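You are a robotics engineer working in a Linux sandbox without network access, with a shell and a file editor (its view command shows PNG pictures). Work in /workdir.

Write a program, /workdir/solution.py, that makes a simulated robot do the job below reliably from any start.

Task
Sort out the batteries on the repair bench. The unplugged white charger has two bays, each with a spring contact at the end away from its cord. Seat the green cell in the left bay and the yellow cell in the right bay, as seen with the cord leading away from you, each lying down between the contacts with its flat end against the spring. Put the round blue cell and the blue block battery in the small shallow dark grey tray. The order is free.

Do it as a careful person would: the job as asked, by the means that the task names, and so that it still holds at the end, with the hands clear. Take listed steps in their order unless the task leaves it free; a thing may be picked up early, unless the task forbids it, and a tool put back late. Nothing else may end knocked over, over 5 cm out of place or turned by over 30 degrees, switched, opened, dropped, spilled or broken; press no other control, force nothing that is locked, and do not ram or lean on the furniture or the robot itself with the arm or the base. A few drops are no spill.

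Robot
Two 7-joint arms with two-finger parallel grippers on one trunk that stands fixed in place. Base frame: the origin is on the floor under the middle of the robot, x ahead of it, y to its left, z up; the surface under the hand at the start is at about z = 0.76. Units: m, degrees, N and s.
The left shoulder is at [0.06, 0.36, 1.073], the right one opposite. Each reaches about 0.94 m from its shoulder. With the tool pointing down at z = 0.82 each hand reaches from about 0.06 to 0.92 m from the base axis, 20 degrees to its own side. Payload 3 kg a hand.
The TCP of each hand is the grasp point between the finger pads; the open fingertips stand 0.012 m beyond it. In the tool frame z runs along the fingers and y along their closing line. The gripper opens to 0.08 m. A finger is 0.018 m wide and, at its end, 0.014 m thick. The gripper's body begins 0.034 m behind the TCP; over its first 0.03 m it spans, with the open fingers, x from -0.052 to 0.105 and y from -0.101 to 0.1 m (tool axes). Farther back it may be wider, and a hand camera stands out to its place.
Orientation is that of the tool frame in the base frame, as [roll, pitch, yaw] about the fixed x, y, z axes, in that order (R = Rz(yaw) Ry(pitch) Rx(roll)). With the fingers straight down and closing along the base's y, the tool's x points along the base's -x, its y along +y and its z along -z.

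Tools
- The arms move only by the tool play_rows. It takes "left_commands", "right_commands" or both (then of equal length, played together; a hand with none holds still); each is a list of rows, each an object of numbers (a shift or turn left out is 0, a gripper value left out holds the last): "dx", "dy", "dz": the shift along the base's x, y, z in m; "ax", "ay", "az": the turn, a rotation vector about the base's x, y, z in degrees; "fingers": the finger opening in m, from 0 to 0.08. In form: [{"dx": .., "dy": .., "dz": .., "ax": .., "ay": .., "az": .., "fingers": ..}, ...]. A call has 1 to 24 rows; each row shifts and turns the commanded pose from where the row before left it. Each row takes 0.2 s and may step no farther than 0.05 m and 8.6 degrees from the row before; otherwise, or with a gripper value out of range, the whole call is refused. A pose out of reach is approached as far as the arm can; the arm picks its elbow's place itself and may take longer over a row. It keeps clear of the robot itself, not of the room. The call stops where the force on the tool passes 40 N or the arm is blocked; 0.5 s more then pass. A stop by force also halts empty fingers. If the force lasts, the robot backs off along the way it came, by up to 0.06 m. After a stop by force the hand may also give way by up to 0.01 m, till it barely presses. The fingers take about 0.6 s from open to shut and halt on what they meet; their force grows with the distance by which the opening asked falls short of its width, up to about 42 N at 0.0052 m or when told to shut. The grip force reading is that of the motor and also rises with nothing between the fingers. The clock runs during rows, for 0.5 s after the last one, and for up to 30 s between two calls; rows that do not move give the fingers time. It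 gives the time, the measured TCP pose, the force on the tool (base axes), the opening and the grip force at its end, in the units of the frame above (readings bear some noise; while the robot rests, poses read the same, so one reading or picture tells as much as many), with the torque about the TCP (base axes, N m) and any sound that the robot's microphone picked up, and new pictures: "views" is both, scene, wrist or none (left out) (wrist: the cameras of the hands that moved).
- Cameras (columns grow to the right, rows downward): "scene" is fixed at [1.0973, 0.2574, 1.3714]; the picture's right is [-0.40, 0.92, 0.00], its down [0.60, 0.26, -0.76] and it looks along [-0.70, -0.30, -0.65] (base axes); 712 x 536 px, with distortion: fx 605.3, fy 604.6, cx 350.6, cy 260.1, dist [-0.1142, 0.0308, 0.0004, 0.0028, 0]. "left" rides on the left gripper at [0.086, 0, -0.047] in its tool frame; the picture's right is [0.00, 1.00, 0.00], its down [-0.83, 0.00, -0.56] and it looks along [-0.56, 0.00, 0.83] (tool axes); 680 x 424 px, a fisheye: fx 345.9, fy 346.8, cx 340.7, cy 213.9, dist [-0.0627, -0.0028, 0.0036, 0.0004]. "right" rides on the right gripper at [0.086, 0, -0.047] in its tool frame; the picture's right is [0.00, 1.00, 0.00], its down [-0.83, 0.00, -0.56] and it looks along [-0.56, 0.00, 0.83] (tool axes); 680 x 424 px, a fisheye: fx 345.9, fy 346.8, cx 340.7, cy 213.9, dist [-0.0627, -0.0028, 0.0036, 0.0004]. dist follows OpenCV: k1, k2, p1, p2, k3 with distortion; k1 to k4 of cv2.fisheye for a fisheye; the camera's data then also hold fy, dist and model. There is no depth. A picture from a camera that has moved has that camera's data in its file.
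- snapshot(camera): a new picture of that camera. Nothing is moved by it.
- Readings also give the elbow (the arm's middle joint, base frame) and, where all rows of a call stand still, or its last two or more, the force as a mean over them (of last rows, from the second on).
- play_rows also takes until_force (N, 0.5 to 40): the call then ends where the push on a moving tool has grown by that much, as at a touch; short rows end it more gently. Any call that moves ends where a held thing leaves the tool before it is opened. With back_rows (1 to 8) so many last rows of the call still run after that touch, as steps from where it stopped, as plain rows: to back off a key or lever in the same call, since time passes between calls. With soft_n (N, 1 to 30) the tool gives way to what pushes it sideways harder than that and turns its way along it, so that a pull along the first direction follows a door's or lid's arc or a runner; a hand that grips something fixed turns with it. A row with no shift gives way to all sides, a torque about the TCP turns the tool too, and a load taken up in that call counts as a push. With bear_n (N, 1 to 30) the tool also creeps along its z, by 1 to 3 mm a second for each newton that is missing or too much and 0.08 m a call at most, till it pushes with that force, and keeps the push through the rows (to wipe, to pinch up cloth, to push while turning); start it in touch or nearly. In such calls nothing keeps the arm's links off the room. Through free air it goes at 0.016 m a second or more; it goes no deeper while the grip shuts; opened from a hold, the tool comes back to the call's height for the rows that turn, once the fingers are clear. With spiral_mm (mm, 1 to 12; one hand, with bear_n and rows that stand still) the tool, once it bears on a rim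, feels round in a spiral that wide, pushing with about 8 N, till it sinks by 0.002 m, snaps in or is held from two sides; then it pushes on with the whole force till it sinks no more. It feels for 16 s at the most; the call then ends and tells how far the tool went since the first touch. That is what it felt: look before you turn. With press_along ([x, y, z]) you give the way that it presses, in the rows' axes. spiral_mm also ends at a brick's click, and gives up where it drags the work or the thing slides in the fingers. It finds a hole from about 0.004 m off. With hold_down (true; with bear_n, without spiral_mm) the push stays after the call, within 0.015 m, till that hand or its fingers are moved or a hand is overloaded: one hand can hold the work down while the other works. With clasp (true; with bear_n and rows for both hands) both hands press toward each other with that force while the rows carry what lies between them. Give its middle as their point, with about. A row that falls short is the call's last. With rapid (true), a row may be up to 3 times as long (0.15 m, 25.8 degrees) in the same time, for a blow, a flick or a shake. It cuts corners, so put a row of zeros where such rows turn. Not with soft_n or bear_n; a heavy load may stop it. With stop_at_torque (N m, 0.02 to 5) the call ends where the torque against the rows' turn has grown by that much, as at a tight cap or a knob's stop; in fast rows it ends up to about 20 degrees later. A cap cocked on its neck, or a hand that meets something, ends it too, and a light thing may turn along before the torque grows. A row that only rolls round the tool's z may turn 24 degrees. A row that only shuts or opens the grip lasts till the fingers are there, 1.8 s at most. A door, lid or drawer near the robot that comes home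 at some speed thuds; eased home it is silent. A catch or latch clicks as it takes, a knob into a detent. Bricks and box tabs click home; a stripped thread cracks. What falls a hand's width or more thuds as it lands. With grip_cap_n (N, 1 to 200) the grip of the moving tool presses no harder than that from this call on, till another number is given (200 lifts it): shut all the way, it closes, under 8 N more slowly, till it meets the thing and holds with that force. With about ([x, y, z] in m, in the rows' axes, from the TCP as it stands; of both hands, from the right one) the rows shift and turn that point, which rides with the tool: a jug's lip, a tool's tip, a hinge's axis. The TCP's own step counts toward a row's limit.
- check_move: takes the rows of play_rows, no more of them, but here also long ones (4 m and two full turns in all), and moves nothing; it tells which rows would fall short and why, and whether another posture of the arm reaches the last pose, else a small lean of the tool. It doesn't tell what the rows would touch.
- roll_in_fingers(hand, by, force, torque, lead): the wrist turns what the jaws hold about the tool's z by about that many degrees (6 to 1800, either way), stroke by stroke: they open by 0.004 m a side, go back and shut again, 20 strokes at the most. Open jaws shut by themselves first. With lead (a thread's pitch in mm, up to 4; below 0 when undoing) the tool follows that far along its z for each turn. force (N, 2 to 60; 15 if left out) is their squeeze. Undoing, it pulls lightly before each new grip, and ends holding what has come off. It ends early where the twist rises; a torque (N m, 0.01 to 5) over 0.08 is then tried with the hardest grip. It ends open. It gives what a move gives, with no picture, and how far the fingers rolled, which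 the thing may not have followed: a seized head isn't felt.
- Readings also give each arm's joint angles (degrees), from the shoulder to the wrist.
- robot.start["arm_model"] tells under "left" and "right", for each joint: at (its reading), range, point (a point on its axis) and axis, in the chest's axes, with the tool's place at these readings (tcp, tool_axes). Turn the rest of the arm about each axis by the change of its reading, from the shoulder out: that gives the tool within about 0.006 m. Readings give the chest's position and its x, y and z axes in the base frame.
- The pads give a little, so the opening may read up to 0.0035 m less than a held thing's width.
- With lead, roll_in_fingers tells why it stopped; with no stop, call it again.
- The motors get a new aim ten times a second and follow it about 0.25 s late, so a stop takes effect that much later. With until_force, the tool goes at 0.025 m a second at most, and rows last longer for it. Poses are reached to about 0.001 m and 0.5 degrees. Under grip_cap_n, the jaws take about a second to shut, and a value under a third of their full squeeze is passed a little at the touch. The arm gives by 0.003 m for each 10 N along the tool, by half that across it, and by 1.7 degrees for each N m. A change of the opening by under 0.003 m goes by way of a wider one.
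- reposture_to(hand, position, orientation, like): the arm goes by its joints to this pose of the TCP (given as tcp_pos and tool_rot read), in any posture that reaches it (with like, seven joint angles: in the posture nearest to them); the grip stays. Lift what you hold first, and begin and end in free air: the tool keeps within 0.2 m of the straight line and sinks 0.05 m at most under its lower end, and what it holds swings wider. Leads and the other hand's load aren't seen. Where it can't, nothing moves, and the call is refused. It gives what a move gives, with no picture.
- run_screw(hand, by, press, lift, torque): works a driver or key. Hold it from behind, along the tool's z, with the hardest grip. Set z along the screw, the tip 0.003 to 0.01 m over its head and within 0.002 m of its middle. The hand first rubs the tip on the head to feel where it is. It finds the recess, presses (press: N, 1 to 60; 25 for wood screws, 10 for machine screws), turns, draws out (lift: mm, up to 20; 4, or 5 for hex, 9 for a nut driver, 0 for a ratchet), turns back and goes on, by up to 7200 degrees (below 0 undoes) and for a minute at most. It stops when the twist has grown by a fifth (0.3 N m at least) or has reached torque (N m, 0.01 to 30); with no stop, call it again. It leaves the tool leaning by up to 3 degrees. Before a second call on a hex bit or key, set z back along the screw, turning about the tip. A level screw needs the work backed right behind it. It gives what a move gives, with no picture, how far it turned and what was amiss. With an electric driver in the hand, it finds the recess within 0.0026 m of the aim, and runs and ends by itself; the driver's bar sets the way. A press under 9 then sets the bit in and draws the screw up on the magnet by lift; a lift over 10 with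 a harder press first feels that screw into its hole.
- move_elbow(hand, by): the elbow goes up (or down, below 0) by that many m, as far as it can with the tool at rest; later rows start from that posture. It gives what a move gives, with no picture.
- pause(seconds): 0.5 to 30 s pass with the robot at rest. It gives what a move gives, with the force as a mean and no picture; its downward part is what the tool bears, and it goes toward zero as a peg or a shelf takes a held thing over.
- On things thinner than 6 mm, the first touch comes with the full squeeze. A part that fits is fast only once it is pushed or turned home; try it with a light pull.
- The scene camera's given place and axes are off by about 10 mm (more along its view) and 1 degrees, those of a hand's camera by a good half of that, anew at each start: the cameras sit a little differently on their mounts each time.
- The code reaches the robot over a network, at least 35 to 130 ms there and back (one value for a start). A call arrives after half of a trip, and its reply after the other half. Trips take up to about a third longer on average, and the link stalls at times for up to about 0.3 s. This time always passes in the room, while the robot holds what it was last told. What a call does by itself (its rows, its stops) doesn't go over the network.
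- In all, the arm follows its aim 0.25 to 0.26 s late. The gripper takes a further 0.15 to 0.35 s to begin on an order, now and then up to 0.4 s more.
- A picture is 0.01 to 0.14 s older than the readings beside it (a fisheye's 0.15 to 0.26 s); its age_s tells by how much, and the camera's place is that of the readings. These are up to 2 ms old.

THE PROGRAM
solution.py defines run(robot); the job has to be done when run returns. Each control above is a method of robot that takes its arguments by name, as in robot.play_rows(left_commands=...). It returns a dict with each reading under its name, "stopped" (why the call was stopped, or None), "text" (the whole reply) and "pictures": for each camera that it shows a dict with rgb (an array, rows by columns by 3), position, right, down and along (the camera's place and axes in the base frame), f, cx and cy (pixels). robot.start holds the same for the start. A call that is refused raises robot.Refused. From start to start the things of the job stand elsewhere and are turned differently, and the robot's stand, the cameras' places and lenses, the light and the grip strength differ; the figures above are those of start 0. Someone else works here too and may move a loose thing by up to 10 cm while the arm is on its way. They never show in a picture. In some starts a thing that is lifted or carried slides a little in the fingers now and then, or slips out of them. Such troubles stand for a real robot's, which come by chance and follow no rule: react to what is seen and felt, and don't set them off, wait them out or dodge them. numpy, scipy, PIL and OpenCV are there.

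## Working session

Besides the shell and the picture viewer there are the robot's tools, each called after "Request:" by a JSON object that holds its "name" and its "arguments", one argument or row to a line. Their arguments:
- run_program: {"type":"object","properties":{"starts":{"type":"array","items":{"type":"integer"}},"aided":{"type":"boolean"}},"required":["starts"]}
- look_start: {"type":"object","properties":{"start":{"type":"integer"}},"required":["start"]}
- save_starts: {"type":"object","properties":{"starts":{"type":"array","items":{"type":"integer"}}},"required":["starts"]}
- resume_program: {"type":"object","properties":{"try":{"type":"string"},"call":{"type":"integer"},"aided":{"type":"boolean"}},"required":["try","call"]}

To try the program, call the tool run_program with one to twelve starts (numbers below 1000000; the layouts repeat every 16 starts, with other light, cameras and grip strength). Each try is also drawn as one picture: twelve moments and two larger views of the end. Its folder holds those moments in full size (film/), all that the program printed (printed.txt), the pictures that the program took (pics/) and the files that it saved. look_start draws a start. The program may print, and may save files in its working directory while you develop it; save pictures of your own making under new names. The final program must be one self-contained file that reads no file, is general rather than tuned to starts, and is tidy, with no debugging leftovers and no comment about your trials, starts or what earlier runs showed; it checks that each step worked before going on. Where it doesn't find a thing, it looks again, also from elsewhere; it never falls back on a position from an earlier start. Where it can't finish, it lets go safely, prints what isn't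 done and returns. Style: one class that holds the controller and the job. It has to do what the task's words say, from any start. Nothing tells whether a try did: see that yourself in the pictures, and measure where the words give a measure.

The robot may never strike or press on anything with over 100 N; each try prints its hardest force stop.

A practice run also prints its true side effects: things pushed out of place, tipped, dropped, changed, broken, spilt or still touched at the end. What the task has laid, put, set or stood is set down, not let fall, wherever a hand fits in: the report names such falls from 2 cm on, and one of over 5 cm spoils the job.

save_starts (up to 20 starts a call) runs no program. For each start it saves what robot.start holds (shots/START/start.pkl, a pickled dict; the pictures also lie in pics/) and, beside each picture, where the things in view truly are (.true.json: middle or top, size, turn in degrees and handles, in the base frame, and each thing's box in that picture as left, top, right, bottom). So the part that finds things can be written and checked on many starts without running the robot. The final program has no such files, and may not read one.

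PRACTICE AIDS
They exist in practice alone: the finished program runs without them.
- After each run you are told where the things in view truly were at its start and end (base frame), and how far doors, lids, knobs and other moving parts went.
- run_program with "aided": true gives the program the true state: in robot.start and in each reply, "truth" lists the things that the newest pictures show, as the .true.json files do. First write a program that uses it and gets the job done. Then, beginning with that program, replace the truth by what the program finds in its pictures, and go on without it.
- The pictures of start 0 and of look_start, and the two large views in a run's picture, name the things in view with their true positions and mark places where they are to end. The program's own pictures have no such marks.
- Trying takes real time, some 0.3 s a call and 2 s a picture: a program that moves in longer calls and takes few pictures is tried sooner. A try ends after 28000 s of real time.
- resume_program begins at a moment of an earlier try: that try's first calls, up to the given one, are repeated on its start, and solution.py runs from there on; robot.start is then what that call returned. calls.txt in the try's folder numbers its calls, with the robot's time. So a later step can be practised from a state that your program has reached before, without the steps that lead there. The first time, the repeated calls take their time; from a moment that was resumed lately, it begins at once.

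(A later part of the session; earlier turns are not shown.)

```bash
cd /workdir && sed -n 520,740p p1_vision.py
```

```text
def explanations(view, colour, patch, charger):
    """Level things, on the bench or on the charger, with how well they cover a patch."""
    moments = cv2.moments(patch)
    eye = view.pose[:3, 3]
    ray = pixel_rays(view, np.array([[moments["m10"], moments["m01"]]]) / moments["m00"])[0]
    shapes = [(name, size) for name in SIZES if COLOUR[name] == colour for size in SIZES[name]]
    for (name, size), support in product(shapes, (0, SUPPORTS[-1])):
        place = eye + ray * (BENCH_Z + support + size[2] / 2 - eye[2]) / min(ray[2], -0.01)
        if ray[2] > -0.35 or not could_rest(place, support, charger):
            continue
        thing, options = make_thing(name, size, np.eye(4)), []
        for yaw in range(0, 180, 12):
            guess = moved_to(thing, frame(place, (0, 0, yaw)))
            shape = cv2.convexHull(project(view, corners_of(guess)).astype(np.float32))
            common = cv2.intersectConvexConvex(shape, patch)[0]
            options.append((common / (cv2.contourArea(shape) + moments["m00"] - common), guess))
        peaks = [option for k, option in enumerate(options)
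                 if option[0] >= max(0.35, options[k - 1][0], options[k + 1 - len(options)][0])]
        yield from sorted(peaks, key=first)[-2:]


def tray_explanations(view, charger):
    """The tray where grey, with any blue things in it, best matches its shape."""
    pose = best_match(view, view.masks["grey"] | view.masks["blue"], TRAY_BOXES[:1], TRAY_BOXES[:0],
                      range(0, 180, 10), [BENCH_Z + TRAY_SIZE[2] / 2])
    if could_rest(pose[:3, 3], 0, charger):
        yield 1, make_thing(TRAY, TRAY_SIZE, pose)


def sightings(view, charger):
    """The things that a picture seems to show, the most trusted first.

    Each comes with its rivals: the other poses and things that would explain the same patch.
    """
    found, solids = [], {} if charger is None else {CHARGER: (charger, CHARGER_BOXES)}
    groups = [explanations(view, COLOUR[name], patch, charger)
              for name in CELLS for patch in patches(view, COLOUR[name])]
    for group in [*groups, tray_explanations(view, charger)]:
        fits = []
        for cover, guess in group:
            distance = norm(guess.pose[:3, 3] - view.pose[:3, 3])
            spread = (0.008, 0.008, 0.02 * distance, 0, 0, 12)
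            score, thing = track(guess, [view], solids, spread, reach=int(np.clip(3 / distance, 8, 28)))
            thing.pose = along_sight(view, thing.pose, guess.pose[2, 3])
            toppled = thing.name == BLOCK and thing.size[2] < BLOCK_SIZE[2]
            thing.trust = score - distance - 0.15 * toppled
            if score > 0.6 and share_in_sight(view, thing, solids) > 0.4:
                fits.append((thing.trust + cover / 3, thing))
        if fits:
            found.append(max(fits, key=first)[1])
            found[-1].rivals = [moved_to(thing, thing.pose) for _, thing in fits]
    return sorted(found, key=lambda thing: -thing.trust)


def triangulate(guesses, views, solids):
    """The thing in the pose that all the pictures bear out, or None.

    It is taken to lie level on the bench, the tray's floor or the charger, unless another
    pose agrees clearly better.
    """
    name, fits = guesses[0].name, []
    for guess, support in product(guesses, SUPPORTS[:1] if name == TRAY else SUPPORTS):
        rest = levelled(guess.pose, BENCH_Z + support + guess.size[2] / 2)
        if abs(rest[2, 3] - guess.pose[2, 3]) < DECK / 2:
            fits.append(track(moved_to(guess, rest), views, solids, ON_A_PLANE, reach=24))
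    if name != TRAY and max(map(first, fits), default=0) < 1 - CLEARLY:
        spread = (0.008, 0.008, 0.008, 10 * (name == BLOCK), 10, 10)
        for guess in guesses + [thing for _, thing in sorted(fits, key=first)[-1:]]:
            score, thing = track(guess, views, solids, spread, guess.pose[:3, :3], 24)
            if corners_of(thing)[:, 2].min() > BENCH_Z - 3 * MM:
                fits.append((score - CLEARLY, thing))
    score, thing = max(fits, key=first, default=(0, None))
    if score < CONVINCING:
        return None
    if name in CELLS:
        pitch = -np.degrees(np.arcsin(thing.pose[2, 0]))
        thing.pose = levelled(thing.pose) @ frame(turn=(0, pitch, 0))
    thing.trust = score
    return thing


def button_evidence(view, cell, solids):
    """From -1 to 1: whether the end that faces the camera looks as the cell's pose has it.

    The flat end has one colour all over, while the other has a grey button in its middle.
    """
    eye = transform(inv(cell.pose), view.pose[:3, 3])
    out = np.array([np.sign(eye[0]), 0, 0])
    face = out * cell.size[0] / 2
    across = unit(np.cross(eye, out))
    spot = np.array([face + (a * across + b * np.cross(across, out)) * MM
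                     for a, b in product((-0.8, 0, 0.8), (-1.5, 0, 1.5))])
    spots = np.array([spot - 4.8 * MM * across, spot + MM * out, spot + 4.8 * MM * across])
    if unit(eye - face) @ out < 0.34 or not in_sight(view, transform(cell.pose, spot), solids).all():
        return 0.0
    contrast = 0.0
    for offset in np.arange(-2, 1.1, 0.5) * MM:
        pixels = project(view, transform(cell.pose, spots + offset * out))
        left, middle, right = tints(sample(view.rgb, pixels).mean(1))
        if min((side - middle) @ HUE[COLOUR[cell.name]] for side in (left, right)) > 0:
            contrast = max(contrast, min(norm(left - middle), norm(right - middle)))
    return out[0] * np.interp(contrast, BUTTON_CONTRAST, (-1, 1))


def oriented(cell, view, solids):
    """The cell the way round that this picture and the earlier ones speak for."""
    votes = cell.votes + button_evidence(view, cell, solids)
    cell = moved_to(cell, cell.pose @ END_FOR_END if votes < 0 else cell.pose)
    cell.votes = abs(votes)
    return cell


# ---------------------------------------------------------------- finding the charger

def guess_charger(view):
    """The pose in which the charger's top best matches the picture, seen as from above.

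    Several heights are tried, because the camera's place may not be known well yet.
    """
    brightness = view.rgb[..., 1] / np.median(view.rgb[..., 1][view.clear])
    white = np.minimum(brightness, 1) ** 2 * view.masks["grey"]
    heights = BENCH_Z + DECK + np.arange(-18, 19, 9) * MM
    return best_match(view, white, CHARGER_BODY, CHARGER_BLACK, range(0, 360, 6), heights)


def charger_edges(view, charger):
    """The points at which black parts stand out against the white deck, and the way to the white."""
    eye = transform(inv(charger), view.pose[:3, 3])
    edges = []
    for box, axis, ends in product(CHARGER_BLACK, range(3), product((0, 1), repeat=2)):
        others = [k for k in range(3) if k != axis]
        point, out = np.zeros(3), np.zeros(3)
        point[others], out[others] = box[ends, others], 2 * np.array(ends) - 1
        if ((eye - point) * out > 0).sum() == 1:
            for point[axis] in np.arange(box[0, axis] + MM, box[1, axis] - MM, 2 * MM):
                edges.append((point.copy(), np.eye(3)[axis], out))
    points, along, out = np.swapaxes(edges, 0, 1)
    rays = points - eye
    across = unit(np.cross(rays, along))
    across *= (np.sign((across * out).sum(1)) * norm(rays, axis=1) / view.picture["f"])[:, None]
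    usable = ~rays_hit(eye, rays - 2 * across, CHARGER_METAL)
    for beside in (rays + 0.5 * across, rays + 3 * across):
        deck = (eye - beside * eye[2] / beside[:, 2:])[:, :2]
        usable &= ~rays_hit(eye, beside, np.vstack([CHARGER_BLACK, CHARGER_METAL]))
        usable &= ((deck > CHARGER_BODY[0, 0, :2] + 4 * MM)
                   & (deck < CHARGER_BODY[0, 1, :2] - 4 * MM)).all(1)
    pixels, ahead, aside = [project(view, transform(charger, points + offset))
                            for offset in (0, along * MM, across)]
    normals = unit(ahead - pixels)[:, ::-1] * (1, -1)
    normals *= np.sign((normals * (aside - pixels)).sum(1))[:, None]
    covered = grown(~view.clear | view.masks["green"] | view.masks["yellow"], 4)
    usable &= sample(~covered, pixels[None])[0] > 0.99
    return points[usable], pixels[usable], normals[usable]


def match_edges(view, charger, reach):
    """Looks for each edge point of the charger within so many pixels of where it should be."""
    points, pixels, normals = charger_edges(view, charger)
    if len(points) < 40:
        return None
    steps = np.arange(-reach - 2, reach + 2.1, 0.25)
    line = pixels[:, None] + steps[:, None] * normals[:, None]
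    sideways = (normals[:, ::-1] * (1, -1))[:, None]
    grey = view.rgb.mean(2)
    profile = np.mean([sample(grey, line + k * sideways) for k in (-1, 0, 1)], axis=0)
    profile = cv2.GaussianBlur(profile, (9, 1), 1.6)
    slope = profile[:, 10:-6] - profile[:, 6:-10]
    peaks = (slope >= np.roll(slope, 1, 1)) & (slope >= np.roll(slope, -1, 1))
    peaks[:, [0, -1]] = False
    strength = peaks * slope / (profile[:, :-16] + 10)
    offsets, found = steps[8:-8][strength.argmax(1)], strength.max(1) > 0.12
    return SimpleNamespace(points=points[found], normals=normals[found],
                           pixels=(pixels + offsets[:, None] * normals)[found],
                           share=np.mean(found & (abs(offsets) < 1.3)))


def edge_errors(view, charger, match):
    offsets = project(view, transform(charger, match.points)) - match.pixels
    errors = (offsets * match.normals).sum(1)
    return errors - np.clip(errors.sum() / max(len(errors), 1), -0.4, 0.4)


def fit_charger(view, charger, spread):
    """The charger's pose near a guess, from its edges; None if the picture does not bear it out."""
    pixels_per_mm = view.picture["f"] * MM / norm(view.pose[:3, 3] - charger[:3, 3])
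    pose = charger
    for reach in (7, 4, 2, 1):
        match = match_edges(view, pose, max(2, round(reach * pixels_per_mm)))
        if match is None:
            return None
        change = solve(lambda c: edge_errors(view, nudged(charger, c), match), spread)
        pose = nudged(charger, change)
    match = match_edges(view, pose, 3)
    return pose if match and match.share > 0.6 and tilt_of(pose) < 3.5 else None


def fit_mount(views):
    """The correction of a camera's mount under which its sightings of the charger agree.

    Gives the correction, the charger's pose and the error that remains in each view, in pixels.
    """
    matches = [match_edges(view, view.charger, 3) for view in views]
    start = levelled(views[-1].charger, BENCH_Z + DECK)

    def errors(change):
        mount, charger = frame(change[:3], change[3:6]), nudged(start, change[6:])
        return [edge_errors(seen_from(view, view.pose @ mount), charger, match)
                for view, match in zip(views, matches)]

    change = solve(lambda c: np.concatenate(errors(c)),
                   (0.01, 0.01, 0.01, 1, 1, 1, 0.02, 0.02, 0, 0, 0, 3))
    remains = [np.median(abs(error)) for error in errors(change)]
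    return frame(change[:3], change[3:6]), nudged(start, change[6:]), remains
```

```bash
cd /workdir && sed -n 1,360p p2_job.py
```

```text
# ---------------------------------------------------------------- planning

def pointing(position, yaw=0, lean=(0, 0, 0)):
    """A tool pose with the fingers down. At yaw 0 the camera is on the robot's side."""
    return frame(position, lean) @ frame(turn=(0, 0, yaw)) @ DOWN


def middle_yaw(hand, place):
    """The yaw at which the last joint is in the middle of its range."""
    return bearing(place - SHOULDER[hand]) - 45 * SIDE[hand]


def yaw_and_lean(hand, tool):
    lean = turn_between((0, 0, -1), tool[:3, 2])
    middle = middle_yaw(hand, tool[:3, 3])
    return middle + wrapped(bearing(-(frame(turn=-lean) @ tool)[:, 0]) - middle), lean


def in_reach(hand, tool, spare=0.0):
    """Whether the arm reaches a pose, with this share of its length and its twist to spare."""
    along = tool[:3, 2]
    flange = tool[:3, 3] - WRIST_BEHIND * along - SHOULDER[hand]
    wrist = flange - WRIST_ASIDE * unit(flange - (flange @ along) * along)
    twist = yaw_and_lean(hand, tool)[0] - middle_yaw(hand, tool[:3, 3])
    return max(norm(wrist) / ARM_LENGTH, abs(twist) / WRIST_RANGE) < 1 - spare


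def viewpoint(hand, place, yaw, distance):
    """A tool pose that points at a place, leaning as far as the arm's reach demands."""
    middle = middle_yaw(hand, place)
    yaw = middle + np.clip(wrapped(yaw - middle), 5 - WRIST_RANGE, WRIST_RANGE - 5)
    axis = unit(np.cross((0, 0, -1), place - SHOULDER[hand]))
    poses = [pointing(place, yaw, axis * lean) @ frame((0, 0, -distance)) for lean in range(0, 40, 3)]
    return next((pose for pose in poses if in_reach(hand, pose)), poses[-1])


def hand_points(opening):
    return np.vstack([HAND_POINTS, *fingers_at(opening)])


def rise_needed(points, solids, margin):
    """How far points must rise to be above the bench and all solids within a sideways margin."""
    rise = BENCH_Z - points[:, 2].min()
    points = points[points[:, 2] < TRAVEL_Z + 0.03]
    for pose, boxes in solids.values():
        local = transform(inv(pose), points)
        rise = (boxes[:, 1, 2] - local[:, 2:])[over(local, boxes, margin)].max(initial=rise)
    return rise


def grasps(hand, thing, solids, skews=(0,)):
    """The ways to take a thing without touching anything else. The plainest costs least."""
    is_cell = thing.name in CELLS
    turns = [*product((0, 180), (0, -6, 6) if is_cell else (0,), skews), (90, 0, 0), (270, 0, 0)]
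    tips_z = max(thing.size[2] / 2 - 24 * MM, 1.1 * MM - thing.size[2] / 2)
    found = []
    for (yaw, roll, skew), pitch, shift in product(turns, PITCHES, (0, -0.14, 0.14, -0.28, 0.28)):
        length, width = thing.size[:2] if yaw % 180 == 0 else thing.size[1::-1]
        angle = np.radians(abs(pitch))
        back = FINGER[0, 1, 2] + FINGER[0, 1, 0] * np.tan(angle) - GRIP_DEPTH / np.cos(angle)
        tool = (thing.pose @ frame((0, 0, tips_z + GRIP_DEPTH), (0, 0, yaw))
                @ frame((shift * length, 0, 0), (roll, 0, skew)) @ frame(turn=(0, pitch, 0))
                @ DOWN @ frame((0, 0, -back)))
        if not in_reach(hand, tool, 0.005):
            continue
        for tightness, (gap, margin) in enumerate(np.array([[20, 5], [11, 3], [6, 1]]) * MM):
            opening = width + gap + 0.4 * MM * abs(skew)
            swept = np.vstack([hand_points(opening), *fingers_at(width)])
            rise = max(0, rise_needed(transform(tool, swept), solids, margin) + MM)
            if rise < (4.2 if is_cell else 8) * MM:
                cost = (tilt_of(tool @ DOWN) / 20 + abs(roll) / 3 + 8 * abs(shift) + tightness ** 2
                        + rise / (2 * MM) + 3 * (not 0 <= pitch <= 45) + (width / 0.025) ** 2)
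                found.append(SimpleNamespace(cost=cost, tool=raised(tool, rise), width=width,
                                             opening=opening))
                break
    return found


def squeezed(grip):
    """A thing's pose in the tool frame once the pads have centred it and squared it up."""
    axis = grip[:3, np.argmax(abs(grip[1, :3]))]
    return nudged(grip, np.r_[0, -grip[1, 3], 0, turn_between(axis, (0, np.sign(axis[1]), 0))])


def in_bay(charger, name, short, height, tilt):
    """A cell's pose with its button so far short of the contact, so high and so far tipped down."""
    return (charger @ frame((CONTACT_X - short, BAY_Y[name], height), (0, tilt, 0))
            @ frame((-BUTTON_X, 0, 0)))


def bay_routes(cell, charger):
    """The poses through which a cell passes from above its bay to between the contacts."""
    poses = [in_bay(charger, cell.name, 3.2 * MM, ENTRY_Z, ENTRY_TILT)]
    poses += [in_bay(charger, cell.name, -0.75 * MM, ENTRY_Z, tilt)
              for tilt in np.linspace(ENTRY_TILT, 0, 5)]
    return [SimpleNamespace(goal=CHARGER, poses=poses, margin=MM, slack=2 * MM)]


def is_above(pose, other):
    shift, turn = difference(pose, other)
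    return norm(shift[:2]) < 8 * MM and norm(turn) < 10


def resting_routes(goal, thing, places, solids):
    """The routes down to the free ones among places, each given as cost, pose and margin."""
    own = box_points(solid_of(moved_to(thing, np.eye(4)))[1], 5 * MM)
    own[:, 2] = np.maximum(own[:, 2], -thing.size[2] / 2)
    routes = []
    for cost, pose, margin in places:
        if rise_needed(transform(pose, own), solids, margin) < MM:
            shift, turn = difference(thing.pose, pose)
            cost += 3 * norm(shift) + norm(turn) / 600 + (not is_above(thing.pose, pose))
            routes.append(SimpleNamespace(goal=goal, poses=[pose], margin=min(margin, 5 * MM),
                                          slack=4 * MM, cost=cost))
    return sorted(routes, key=lambda route: route.cost)


def tray_routes(thing, tray, solids):
    """Routes into the tray. Lying across it, off its middle, a thing leaves room for the other."""
    height = TRAY_FLOOR_Z + thing.size[2] / 2
    places = [(abs(x) / 20 + (yaw % 180 == 0) - margin, tray @ frame((x * MM, 0, height), (0, 0, yaw)),
               margin * MM)
              for x, yaw, margin in product((-33, -27, -15, 15, 27, 33), range(0, 360, 90), (5, 2))]
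    return resting_routes(TRAY, thing, places, solids)


def bench_routes(thing, charger, solids, view):
    """Routes to bare wood that both hands reach, at best with a cell's button towards the cord."""
    places = []
    for x, y in product(np.arange(0.54, 0.7, 0.04), np.arange(-0.28, 0.3, 0.04)):
        patch = box_points([[(x - 0.04, y - 0.04, BENCH_Z), (x + 0.04, y + 0.04, BENCH_Z)]], 0.005)
        if sample(view.clear & ~view.masks["wood"], project(view, patch)[None]).mean() < 0.1:
            places += [(10 * abs(y) + 3 * x + abs(yaw) / 20,
                        frame((x, y, BENCH_Z + thing.size[2] / 2), (0, 0, bearing(charger[:, 0]) + yaw)),
                        0.05) for yaw in range(-135, 181, 45)]
    return resting_routes(BENCH, thing, places, solids)


def rows_through(poses, step, turn):
    """The rows that lead from the first pose through the others, in steps no larger than given."""
    rows = []
    for start, end in zip(poses, poses[1:]):
        shift, rotation = difference(start, end)
        count = int(max(norm(shift) / step, norm(rotation) / turn)) + 1
        values = (np.r_[shift, rotation] / count).tolist()
        rows += [dict(zip(("dx", "dy", "dz", "ax", "ay", "az"), values))] * count
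    return rows


# ---------------------------------------------------------------- the controller and the job

class BatterySorter:
    """Works with one hand at a time. A step that goes wrong raises RuntimeError and is redone."""

    def __init__(self, robot):
        self.robot = robot
        self.setbacks = (RuntimeError, robot.Refused)
        self.readings = robot.start
        self.hand = "right"
        self.mounts = dict.fromkeys(SIDE)
        self.view = None
        self.charger = None
        self.things = {}
        self.held = None
        self.inserted, self.placed = set(), set()
        self.out_of_reach = None

    # -------- moving

    @property
    def tool(self):
        pose = frame(self.readings[f"{self.hand}_tcp_pos"])
        angles = self.readings[f"{self.hand}_tool_rot"]
        pose[:3, :3] = Rotation.from_euler("xyz", angles, degrees=True).as_matrix()
        return pose

    @property
    def opening(self):
        return self.readings[f"{self.hand}_grip_width"]

    @property
    def carried(self):
        """The held thing with its pose in the base frame rather than the tool's."""
        return moved_to(self.held, self.tool @ self.held.pose)

    def play(self, rows, **options):
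        """Plays rows and gives the reason why they were cut short, or None."""
        for start in range(0, len(rows), ROWS_PER_CALL):
            commands = {f"{self.hand}_commands": rows[start:start + ROWS_PER_CALL]}
            self.readings = self.robot.play_rows(**commands, **options)
            stopped = self.readings["stopped"]
            if self.held and (self.opening < CELL_RADIUS or SLIPPED in str(stopped)):
                fallen, self.held = self.carried, None
                fallen.pose = levelled(fallen.pose, BENCH_Z + fallen.size[2] / 2)
                fallen.trust = PROMISING
                self.remember(fallen)
                self.set_fingers(RELEASE_GAP)
                raise RuntimeError("it slipped out of the fingers")
            if stopped:
                return stopped
        return None

    def set_fingers(self, opening, **options):
        stopped = self.play([{"fingers": float(np.clip(opening, 0, WIDE))}], **options)
        if stopped and SLIPPED not in stopped:
            raise RuntimeError(f"the fingers were stopped: {stopped}")

    def move(self, *poses, exactly=False):
        """Goes through poses in free air."""
        step, turn = (0.018, 6) if self.held else (0.04, 8)
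        for _ in range(3):
            stopped = self.play(rows_through([self.tool, *poses], step, turn))
            if stopped and SLIPPED not in stopped:
                raise RuntimeError(f"the arm was stopped: {stopped}")
            shift, rotation = map(norm, difference(self.tool, poses[-1]))
            if not stopped:
                poses = poses[-1:]
                if not exactly or shift > 0.01 or (shift < 0.6 * MM and rotation < 0.6):
                    break
        if exactly and (shift > 2 * MM or rotation > 2):
            raise RuntimeError("the hand does not reach its pose")

    def feel(self, *poses, force, step=4 * MM, turn=2):
        """Goes slowly through poses, and tells whether a touch ended that."""
        return bool(self.play(rows_through([self.tool, *poses], step, turn), until_force=force))

    def descend(self, pose):
        if self.feel(pose, force=6) and self.tool[2, 3] > pose[2, 3] + 2 * MM:
            raise RuntimeError("something is in the hand's way")

    def aloft(self, tool):
        """The tool pose, raised until the hand and its load pass over all that is on the bench.

        A load is carried low, provided that it is known where the tall things stand.
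        """
        if not self.held:
            return raised(tool, max(0, TRAVEL_Z - transform(tool, hand_points(WIDE))[:, 2].min()))
        points = transform(tool, np.vstack([hand_points(self.opening), corners_of(self.held)]))
        solids = self.solids(self.held.name)
        floor = CARRY_Z if {BLOCK, CHARGER} <= {self.held.name, *solids} else TRAVEL_Z
        rise = rise_needed(points, solids, LOAD_MARGIN) + LOAD_CLEARANCE
        return raised(tool, max(0, rise, floor - points[:, 2].min()))

    def path(self, start, end):
        """Poses that lead up and then across to above the end, turning as the wrist allows."""
        ends = [np.hstack([pose[:3, 3], *yaw_and_lean(self.hand, pose)]) for pose in (start, end)]
        count = max(6, int(norm(difference(start, end)[0]) / LOAD_MARGIN) + 2)
        return [self.aloft(pointing(at[:3], at[3], at[4:])) for at in np.linspace(*ends, count)]

    def travel(self, pose):
        self.move(*self.path(self.tool, pose))

    def arm_can_follow(self, poses):
        rows = rows_through([self.tool, *poses], np.inf, np.inf)
        return "fall short" not in self.robot.check_move(**{f"{self.hand}_commands": rows})["text"]

    def unwind(self):
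        """Takes the arm back to an easy posture if its shoulder has wound up."""
        angles = self.readings[f"{self.hand}_joint angles"]
        if max(abs(angles[0]), abs(angles[2])) > SHOULDER_RANGE:
            place = READY * (1, SIDE[self.hand], 1)
            self.travel(pointing(place))
            with suppress(self.robot.Refused):
                self.readings = self.robot.reposture_to(
                    hand=self.hand, position=place.tolist(), orientation=[180, 0, 180],
                    like=READY_JOINTS)

    def park(self):
        self.travel(pointing(PARKING * (1, SIDE[self.hand], 1)))

    def use(self, hand):
        if hand != self.hand:
            self.park()
            self.hand = hand

    # -------- looking

    def solids(self, but):
        """All known obstacles but the named thing."""
        solids = {name: solid_of(thing) for name, thing in self.things.items() if name != but}
        if self.charger is not None:
            solids[CHARGER] = (self.charger, CHARGER_BOXES)
        return solids

    def take_view(self):
        self.play([{}])
        picture = self.robot.snapshot(camera=self.hand)["pictures"][self.hand]
        return make_view(picture, self.mounts[self.hand], self.tool, self.opening)

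    def aim_at(self, place, yaw, distance):
        self.unwind()
        self.travel(viewpoint(self.hand, place, yaw, distance))
        if self.opening < WIDE - 0.005:
            self.set_fingers(WIDE)

    def look(self, margin=0.08):
        """Takes a picture and brings what is known of the load and the bench up to date."""
        view = self.view = self.take_view()
        view.confirmed = {BENCH}
        if self.held:
            self.measure_grip(view, margin)
            view.clear = view.clear & ~grown(silhouette(view, corners_of(self.carried)), 6)
            view.confirmed.add(self.held.name)
        if self.mounts[self.hand] is not None:
            self.confirm(view)
        view.things = sightings(view, self.charger)
        for seen in view.things:
            rivals = [known for known in self.things.values()
                      if known.name == seen.name or could_be_same(known, seen)]
            if seen.name not in view.confirmed and all(
                    known.name not in view.confirmed and known.trust < seen.trust
                    for known in rivals):
                self.remember(seen)
                view.confirmed.add(seen.name)
        return view

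    def confirm(self, view):
        """Checks the known things nearby against a picture, and doubts those that it lacks."""
        eye = view.pose[:3, 3]
        if self.charger is not None and norm(self.charger[:3, 3] - eye) < 0.22:
            charger = fit_charger(view, self.charger, (0.005, 0.005, 0, 0, 0, 3))
            if charger is not None:
                self.charger = charger
                view.confirmed.add(CHARGER)
        for name, thing in list(self.things.items()):
            if norm(thing.pose[:3, 3] - eye) > 0.3:
                continue
            solids = self.solids(name)
            score, now = track(thing, [view], solids, ON_A_PLANE, reach=8)
            if score > CONVINCING and norm(difference(thing.pose, now.pose)[0]) < 5 * MM:
                if thing.trust > WELL_TRUSTED:
                    view.confirmed.add(name)
            elif share_in_sight(view, thing, solids) > 0.6:
                thing.trust = min(thing.trust, PROMISING)
                if colour_share(view, thing, solids, (0.3, 0.6, 0.9)) < 0.1:
                    del self.things[name]

    def remember(self, thing):
        """Notes where a thing is, and forgets any look-alike that was taken to be there."""
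        self.things = {name: other for name, other in self.things.items()
                       if not could_be_same(thing, other)}
        self.things[thing.name] = thing

    def measure_grip(self, view, margin):
        """Finds how the held thing lies. It has slid if that agrees better by the margin."""
        solids = self.solids(self.held.name)
        (fast, kept), (slid, thing) = [
            track(self.carried, [view], solids, spread, self.tool[:3, :3], reach)
            for spread, reach in ((HELD_FAST, 8), (SLID, 40))]
        if max(fast, slid) < 0.55:
            raise RuntimeError("it does not lie squarely in the fingers")
        if fast + margin > slid:
            thing = kept
        if thing.name in BAY_Y:
            thing = oriented(thing, view, solids)
        self.held = moved_to(thing, inv(self.tool) @ thing.pose)

    def survey(self):
```

```bash
cd /workdir && sed -n 360,700p p2_job.py; cat dev.py
```

```text
    def survey(self):
        """Yields pictures of the bench from one place after another."""
        for stations in SURVEY_STATIONS:
            for hand in sorted(SIDE, key=lambda hand: hand != self.hand):
                for x, y, yaw, distance in stations:
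                    self.use(hand)
                    self.aim_at(np.array([x, y * SIDE[hand], BENCH_Z]), -yaw * SIDE[hand], distance)
                    yield self.look()

    def find_charger(self):
        for view in self.survey():
            pose = fit_charger(view, guess_charger(view), UNCALIBRATED)
            if pose is not None:
                self.charger = levelled(along_sight(view, pose, BENCH_Z + DECK))
                return
        raise LookupError("the charger is not to be seen")

    def calibrate(self):
        """Finds how the camera sits on the hand from several pictures of the charger."""
        side, views = SIDE[self.hand], []
        for x, y, yaw, distance in CALIBRATION_STATIONS:
            self.aim_at(transform(self.charger, (x, y * side, 0)), -yaw * side, distance)
            view = self.take_view()
            view.charger = fit_charger(view, guess_charger(view), UNCALIBRATED)
            if view.charger is not None:
                views.append(view)
            if len(views) == CALIBRATION_VIEWS:
                mount, charger, errors = fit_mount(views)
                if max(errors) < 0.8:
                    self.mounts[self.hand], self.charger = mount, charger
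                    return
                del views[np.argmax(errors)]
        self.charger = None
        raise RuntimeError("the pictures of the charger disagree")

    def choose_hand(self, thing):
        """The hand for which neither a thing nor its goal is far, and the present one if in doubt."""
        goal = self.things.get(TRAY, thing).pose
        if thing.name in BAY_Y:
            goal = in_bay(self.charger, thing.name, 0, 0, 0)

        def strain(hand):
            farthest = max(span(hand, thing.pose[:3, 3]) + 0.03, span(hand, goal[:3, 3]), EASY_SPAN)
            return farthest + 0.1 * ((hand, thing.name) == self.out_of_reach)

        return min(SIDE, key=lambda hand: (strain(hand), hand != self.hand))

    def inspect(self, guess):
        """Looks closely at a thing from both ends. Gives it, or None if it is not there."""
        name, place = guess.name, guess.pose[:3, 3]
        self.use(self.choose_hand(guess))
        if self.mounts[self.hand] is None:
            self.calibrate()
        views = []
        stand_off, distance = (0, 0.11) if name == TRAY else (0.035, 0.075)
        ends = [end * guess.pose[:3, 0] for end in (1, -1)]
        for direction in sorted(ends, key=lambda end: end @ self.tool[:3, 0]):
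            self.aim_at(place - stand_off * direction, bearing(direction), distance)
            views.append(self.look())
        seen = [rival for view in views for thing in view.things for rival in thing.rivals
                if rival.name == name]
        seen.sort(key=lambda thing: -thing.trust)
        solids = self.solids(name)
        thing = triangulate([guess, *seen[:3]], views, solids)
        if thing is None:
            return None
        thing.votes = 0.0
        for view in views if name in BAY_Y else ():
            thing = oriented(thing, view, solids)
        self.remember(thing)
        return thing

    def guesses(self, name):
        """Yields where a thing may be: as last seen, then as a search shows, the doubtful last."""
        doubtful = []
        for _ in chain(range(3), self.survey()):
            thing = self.things.pop(name, None)
            if thing and thing.trust < PROMISING:
                doubtful.append(thing)
            elif thing:
                yield thing
        yield from sorted(doubtful, key=lambda thing: -thing.trust)[:4]

    def locate(self, name):
        for guess in self.guesses(name):
            thing = self.inspect(guess)
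            if thing:
                return thing
        raise LookupError(f"the {name} is not to be seen")

    # -------- choosing a grasp and a route

    def route_options(self, thing, to_goal):
        """Yields the routes to a thing's goal, and then those to a stopover on the bench."""
        solids = self.solids(thing.name)
        if to_goal and thing.name in BAY_Y and thing.votes > 0.5:
            yield bay_routes(thing, self.charger)
        if to_goal and thing.name not in BAY_Y and TRAY in self.things:
            yield tray_routes(thing, self.things[TRAY].pose, solids)
        yield bench_routes(thing, np.eye(4) if self.charger is None else self.charger, solids, self.view)

    def tool_poses(self, route, grip, opening, solids, spare=0.0):
        """The tool's poses along a route, if they are in reach and leave the hand room."""
        poses = [pose @ inv(grip) for pose in route.poses]
        points = hand_points(opening + RELEASE_GAP)
        rises = (rise_needed(transform(pose, points), solids, route.margin) for pose in poses)
        if all(in_reach(self.hand, pose, spare) for pose in poses) and max(rises) < route.slack:
            return poses
        return None

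    def choose_grasp(self, thing):
        """The plainest grasp with which the thing can also be put where it is to go."""
        solids = self.solids(thing.name)
        options = grasps(self.hand, thing, solids) or grasps(self.hand, thing, solids, (-20, 20))
        options.sort(key=lambda grasp: grasp.cost + norm(difference(self.tool, grasp.tool)[1]) / 900)

        def plans(routes):
            for grasp in options:
                grip = squeezed(inv(grasp.tool) @ thing.pose)
                ways = (self.tool_poses(route, grip, grasp.width, solids, 0.012) for route in routes)
                for poses in islice(filter(None, ways), 2):
                    yield grasp, poses

        for routes in self.route_options(thing, to_goal=True):
            for grasp, poses in islice(plans(routes), REACH_CHECKS):
                if self.arm_can_follow([*self.path(self.tool, grasp.tool), grasp.tool,
                                        *self.path(grasp.tool, poses[0]), *poses]):
                    self.out_of_reach = None
                    return grasp
        self.out_of_reach = self.hand, thing.name
        self.things = {name: known for name, known in self.things.items()
                       if known.trust > WELL_TRUSTED}
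        raise RuntimeError("the hand cannot get at it")

    def choose_route(self, to_goal):
        """The best route for the held thing as it lies in the fingers, and the tool's poses on it."""
        solids = self.solids(self.held.name)
        for routes in self.route_options(self.carried, to_goal):
            ways = ((route, self.tool_poses(route, self.held.pose, self.opening, solids))
                    for route in routes)
            for route, poses in islice((way for way in ways if way[1]), REACH_CHECKS):
                if self.arm_can_follow([*self.path(self.tool, poses[0]), *poses]):
                    return route, poses
        raise RuntimeError("there is no place to put it")

    # -------- handling

    def pick_up(self, thing):
        grasp = self.choose_grasp(thing)
        self.travel(raised(grasp.tool, 0.03))
        self.set_fingers(grasp.opening)
        self.descend(raised(grasp.tool, 0.03))
        view = self.look()
        score, now = track(thing, [view], self.solids(thing.name), ON_A_PLANE)
        shift, turn = difference(thing.pose, now.pose)
        if score < 0.6 or norm(shift) > 4 * MM or norm(turn) > 6:
            raise RuntimeError("it is no longer where it was")
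        tool = now.pose @ inv(thing.pose) @ grasp.tool
        self.move(raised(tool, 0.028), exactly=True)
        self.descend(tool)
        for force in (GENTLE_GRIP, FULL_GRIP):
            self.set_fingers(0, grip_cap_n=force)
        if abs(self.opening - grasp.width) > 4.5 * MM:
            self.set_fingers(grasp.opening)
            raise RuntimeError("the fingers did not get hold of it")
        self.held = moved_to(now, squeezed(inv(self.tool) @ now.pose))
        self.things.pop(thing.name, None)
        self.inserted.discard(thing.name)
        self.placed.discard(thing.name)
        self.move(raised(self.tool, 0.035))
        self.look()

    def deliver(self, to_goal):
        """Carries the held thing to its goal or else to a stopover, and puts it there."""
        route, poses = self.choose_route(to_goal)
        for _ in range(4):
            self.travel(poses[0])
            if route.goal not in self.look().confirmed:
                self.forget(route.goal)
                raise RuntimeError(f"the {route.goal} is no longer where it was")
            route, poses = self.choose_route(to_goal)
            if is_above(self.tool, poses[0]):
                self.descend(raised(poses[0], 0.012))
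                if route.goal == CHARGER:
                    self.insert(poses)
                else:
                    self.set_down(poses[0], route.goal)
                return
        raise RuntimeError("its place keeps changing")

    def forget(self, name):
        self.things.pop(name, None)
        if name == CHARGER:
            self.charger = None

    def release(self):
        self.remember(self.carried)
        self.held = None
        self.set_fingers(self.opening + RELEASE_GAP)
        self.move(raised(self.tool, 0.01), raised(self.tool, 0.035))

    def set_down(self, tool, goal):
        if not self.feel(raised(tool, -6 * MM), force=3, step=1.5 * MM):
            raise RuntimeError("nothing is under it")
        if self.tool[2, 3] > tool[2, 3] + 5 * MM:
            raise RuntimeError("it met something on the way down")
        if goal == TRAY:
            self.placed.add(self.held.name)
        self.release()

    def insert(self, poses):
        """Sets the button against the contact, swings the flat end down the spring, and lets go."""
        name = self.held.name
        self.move(raised(poses[0], 0.011), exactly=True)
        self.feel(*poses, force=10, step=1.5 * MM, turn=2.2)
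        self.look(margin=0.2)
        if not self.is_between_contacts(self.carried, 7 * MM):
            raise RuntimeError("it did not go between the contacts")
        self.inserted.add(name)
        self.release()
        self.press_home(name)

    def press_home(self, name):
        """Presses a cell down with the shut fingertips, and checks by touch that it is down."""
        top = in_bay(self.charger, name, 0, 2 * CELL_RADIUS, 0)
        yaw = 180 if self.tool[:3, 0] @ top[:3, 0] > 0 else 0
        edge, _, length = FINGER[0, 1]
        homes = [top @ frame(turn=(0, -lean, 0)) @ pointing((edge * np.sign(lean), 0, length), yaw)
                 for lean in sorted(range(-35, 36, 5), key=abs)]
        home = next((pose for pose in homes if in_reach(self.hand, pose, 0.012)), homes[-1])
        self.set_fingers(0)
        self.travel(home)
        self.move(raised(home, 0.014), exactly=True)
        self.feel(raised(home, -8 * MM), force=12, step=1.5 * MM)
        if abs(self.tool[2, 3] - home[2, 3]) > 2 * MM:
            raise RuntimeError("it did not go down into its bay")
        self.placed.add(name)

    def let_go_safely(self):
        """Frees the hand after a setback, setting down whatever it holds."""
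        try:
            if self.held:
                self.move(self.aloft(self.tool))
                poses = self.choose_route(to_goal=False)[1]
                self.travel(poses[0])
        except self.setbacks as setback:
            print(f"While making room: {setback}.")
        try:
            if self.held:
                self.feel(raised(self.tool, BENCH_Z - self.tool[2, 3]), force=3, step=2 * MM)
                self.release()
            self.move(self.aloft(self.tool))
        except self.setbacks as setback:
            print(f"While letting go: {setback}.")

    # -------- the job

    def is_between_contacts(self, cell, within):
        """Whether a cell lies along its bay, so near to the bay's floor."""
        offset = inv(in_bay(self.charger, cell.name, 0, CELL_RADIUS, 0)) @ cell.pose
        return abs(offset[0, 0]) > 0.99 and (abs(offset[:3, 3]) < (3 * MM, 3 * MM, within)).all()

    def is_in_place(self, thing):
        """Whether a thing is where it belongs, and was put there if the hand can get at it."""
        if thing.name in BAY_Y:
            return thing.name in self.placed and self.is_between_contacts(thing, 9 * MM)
        if TRAY not in self.things:
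            raise RuntimeError("the tray is no longer where it was")
        if thing.name not in self.placed and grasps(self.hand, thing, self.solids(thing.name)):
            return False
        corners = transform(inv(self.things[TRAY].pose), corners_of(thing))
        return ((abs(corners[:, :2]) < TRAY_INSIDE + 2.5 * MM).all() and tilt_of(thing.pose) < 8
                and corners[:, 2].min() < TRAY_FLOOR_Z + 4 * MM)

    def settle(self, name):
        """Works on one battery until it is seen in its place.

        Tells whether it is there, and whether it already was at the first look.
        """
        for attempt in range(ATTEMPTS):
            try:
                if self.charger is None:
                    self.find_charger()
                tray = self.things.get(TRAY)
                if name not in BAY_Y and (not tray or tray.trust < WELL_TRUSTED):
                    self.locate(TRAY)
                thing = self.locate(name)
                if self.is_in_place(thing):
                    return True, attempt == 0
                if name in self.inserted and self.is_between_contacts(thing, 9 * MM):
                    self.press_home(name)
                else:
                    self.pick_up(thing)
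                    self.deliver(to_goal=True)
            except self.setbacks as setback:
                print(f"The {name}: {setback}.")
                self.let_go_safely()
            except LookupError as loss:
                print(f"The {name}: {loss}.")
                break
        return False, False

    def clear_away(self):
        """Takes both hands away from the bench."""
        for self.hand in SIDE:
            try:
                self.park()
            except self.setbacks as setback:
                print(f"While parking the {self.hand} hand: {setback}.")

    def do_job(self):
        self.clear_away()
        for _ in range(ROUNDS):
            results = {name: self.settle(name) for name in ORDER}
            if all(untouched for _, untouched in results.values()):
                break
        self.clear_away()
        undone = [name for name, (done, _) in results.items() if not done]
        print(f"Not done: {', '.join(undone)}." if undone else "All four batteries are in place.")


def run(robot):
    BatterySorter(robot).do_job()


# ======== development recorder (never part of the final file)
import pickle as _pk, time as _time, traceback as _tb, copy as _copy
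_LOG = []
def _p(pose):
    return f"({pose[0,3]*1000:.1f},{pose[1,3]*1000:.1f},{pose[2,3]*1000:.1f} yaw {bearing(pose[:,0]):.1f} el {np.degrees(np.arcsin(np.clip(pose[2,0],-1,1))):.1f})"
def _wrap(name, after=None, before=None):
    inner = getattr(BatterySorter, name)
    def outer(self, *a, **k):
        if before: before(self, *a, **k)
        r = inner(self, *a, **k)
        if after: after(self, r, *a, **k)
        return r
    setattr(BatterySorter, name, outer)
_TXT = []
_print = print
def _note(*a): _TXT.append(' '.join(map(str, a)))
def print(*a): _note(*a); _print(*a)
def _say(self, *a): _note(f"  [{self.readings['time']:.0f}s v{len(_LOG)-1} c{self.robot.n} {self.hand[0]}]", *a)
def _view(self, v):
    _LOG.append(dict(picture={k: x for k, x in v.picture.items() if k != 'rgb'}, hand=self.hand, tool=self.tool, opening=self.opening,
                     mount=self.mounts[self.hand], charger=self.charger, things=_copy.deepcopy(self.things), held=_copy.deepcopy(self.held),
                     truth=self.robot.truth, where=[f.name for f in _tb.extract_stack() if f.name in vars(BatterySorter)], call=self.robot.n))
_wrap('take_view', _view)
_wrap('calibrate', lambda s, r: _say(s, 'mount', np.round(s.mounts[s.hand][:3,3]*1000,1), np.round(difference(np.eye(4), s.mounts[s.hand])[1],2), 'charger', _p(s.charger)))
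_wrap('inspect', lambda s, r, g: _say(s, 'inspect', g.name, r and _p(r.pose) + ' %.2f votes %.1f' % (r.trust, r.votes) or 'FAILED' + _p(g.pose), 'q', *np.round(s.readings[s.hand + '_joint angles'][:3]).astype(int)))
_wrap('choose_grasp', lambda s, r, t: _say(s, 'grasp cost', round(r.cost,2), 'open', round(r.opening,3), 'grip', _p(inv(r.tool) @ t.pose)))
_wrap('measure_grip', lambda s, r, v, m: _say(s, '  held', s._b, '->', _p(s.held.pose), 'ag %.2f' % agreement(v, s.carried, {}), 'votes %.2f' % s.held.votes * (s.held.name in BAY_Y)), lambda s, v, m: setattr(s, '_b', _p(s.held.pose)))
_wrap('choose_route', lambda s, r, *a, **k: r[0].goal == BENCH and _say(s, '  route', r[0].goal, _p(r[0].poses[-1])))
_wrap('release', None, lambda s: _say(s, 'release', _p(s.carried.pose), 'F', s.readings[s.hand + '_ft_force'], s.held.name in BAY_Y and s.charger is not None and _p(inv(s.charger) @ s.carried.pose) or ''))
_wrap('feel', lambda s, r, *a, **k: k['force'] in (10, 12) and _say(s, '  feel', k['force'], r, 'left', np.round((s.tool - a[-1])[:3,3]*1000,1), s.readings[s.hand + '_ft_force']))
_wrap('press_home', lambda s, r, n: _say(s, 'pressed tip z', round(transform(s.tool, FINGER_POINTS[FINGER_POINTS[:,1]==0])[:,2].min()*1000,1), 'F', s.readings[s.hand + '_ft_force']))
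class _Robot:
    def __init__(s, r): s.r = r; s.start = r.start; s.Refused = r.Refused; s.truth = None; s.n = 0; s.t = {}
    def __getattr__(s, name):
        def call(**k):
            if sum(s.t.values()) > 1700: raise SystemExit('dev time cap')
            t = _time.time(); o = getattr(s.r, name)(**k); s.n += 1; s.t[name] = s.t.get(name, 0) + _time.time() - t
            if name == 'snapshot': s.truth = o.get('truth')
            if name == 'check_move' and 'every row' not in o['text']: _note('   check:', o['text'][:200].replace('\n', ' '))
            if name == 'play_rows':
                ex = [k for k in o if k not in s.start and 'mean force' not in k and 'joints allow' not in k and 'so far' not in k]
                if ex and not o['stopped']: _note('   c', s.n, 'EXTRA', {k: o[k] for k in ex})
                if o['stopped'] and 'as much as was asked' not in o['stopped']: _note('   c', s.n, 'STOP', o['stopped'])
            return o
        return call
_run = run
def run(robot):
    r = _Robot(robot); t = _time.time()
    try: _run(r)
    finally:
        _pk.dump(_LOG, open('log.pkl', 'wb'))
        open('log.txt', 'w').write('\n'.join(_TXT) + '\n')
        print('views', len(_LOG), 'calls', r.n, 'real', round(_time.time() - t), {k: round(v) for k, v in r.t.items()})
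```

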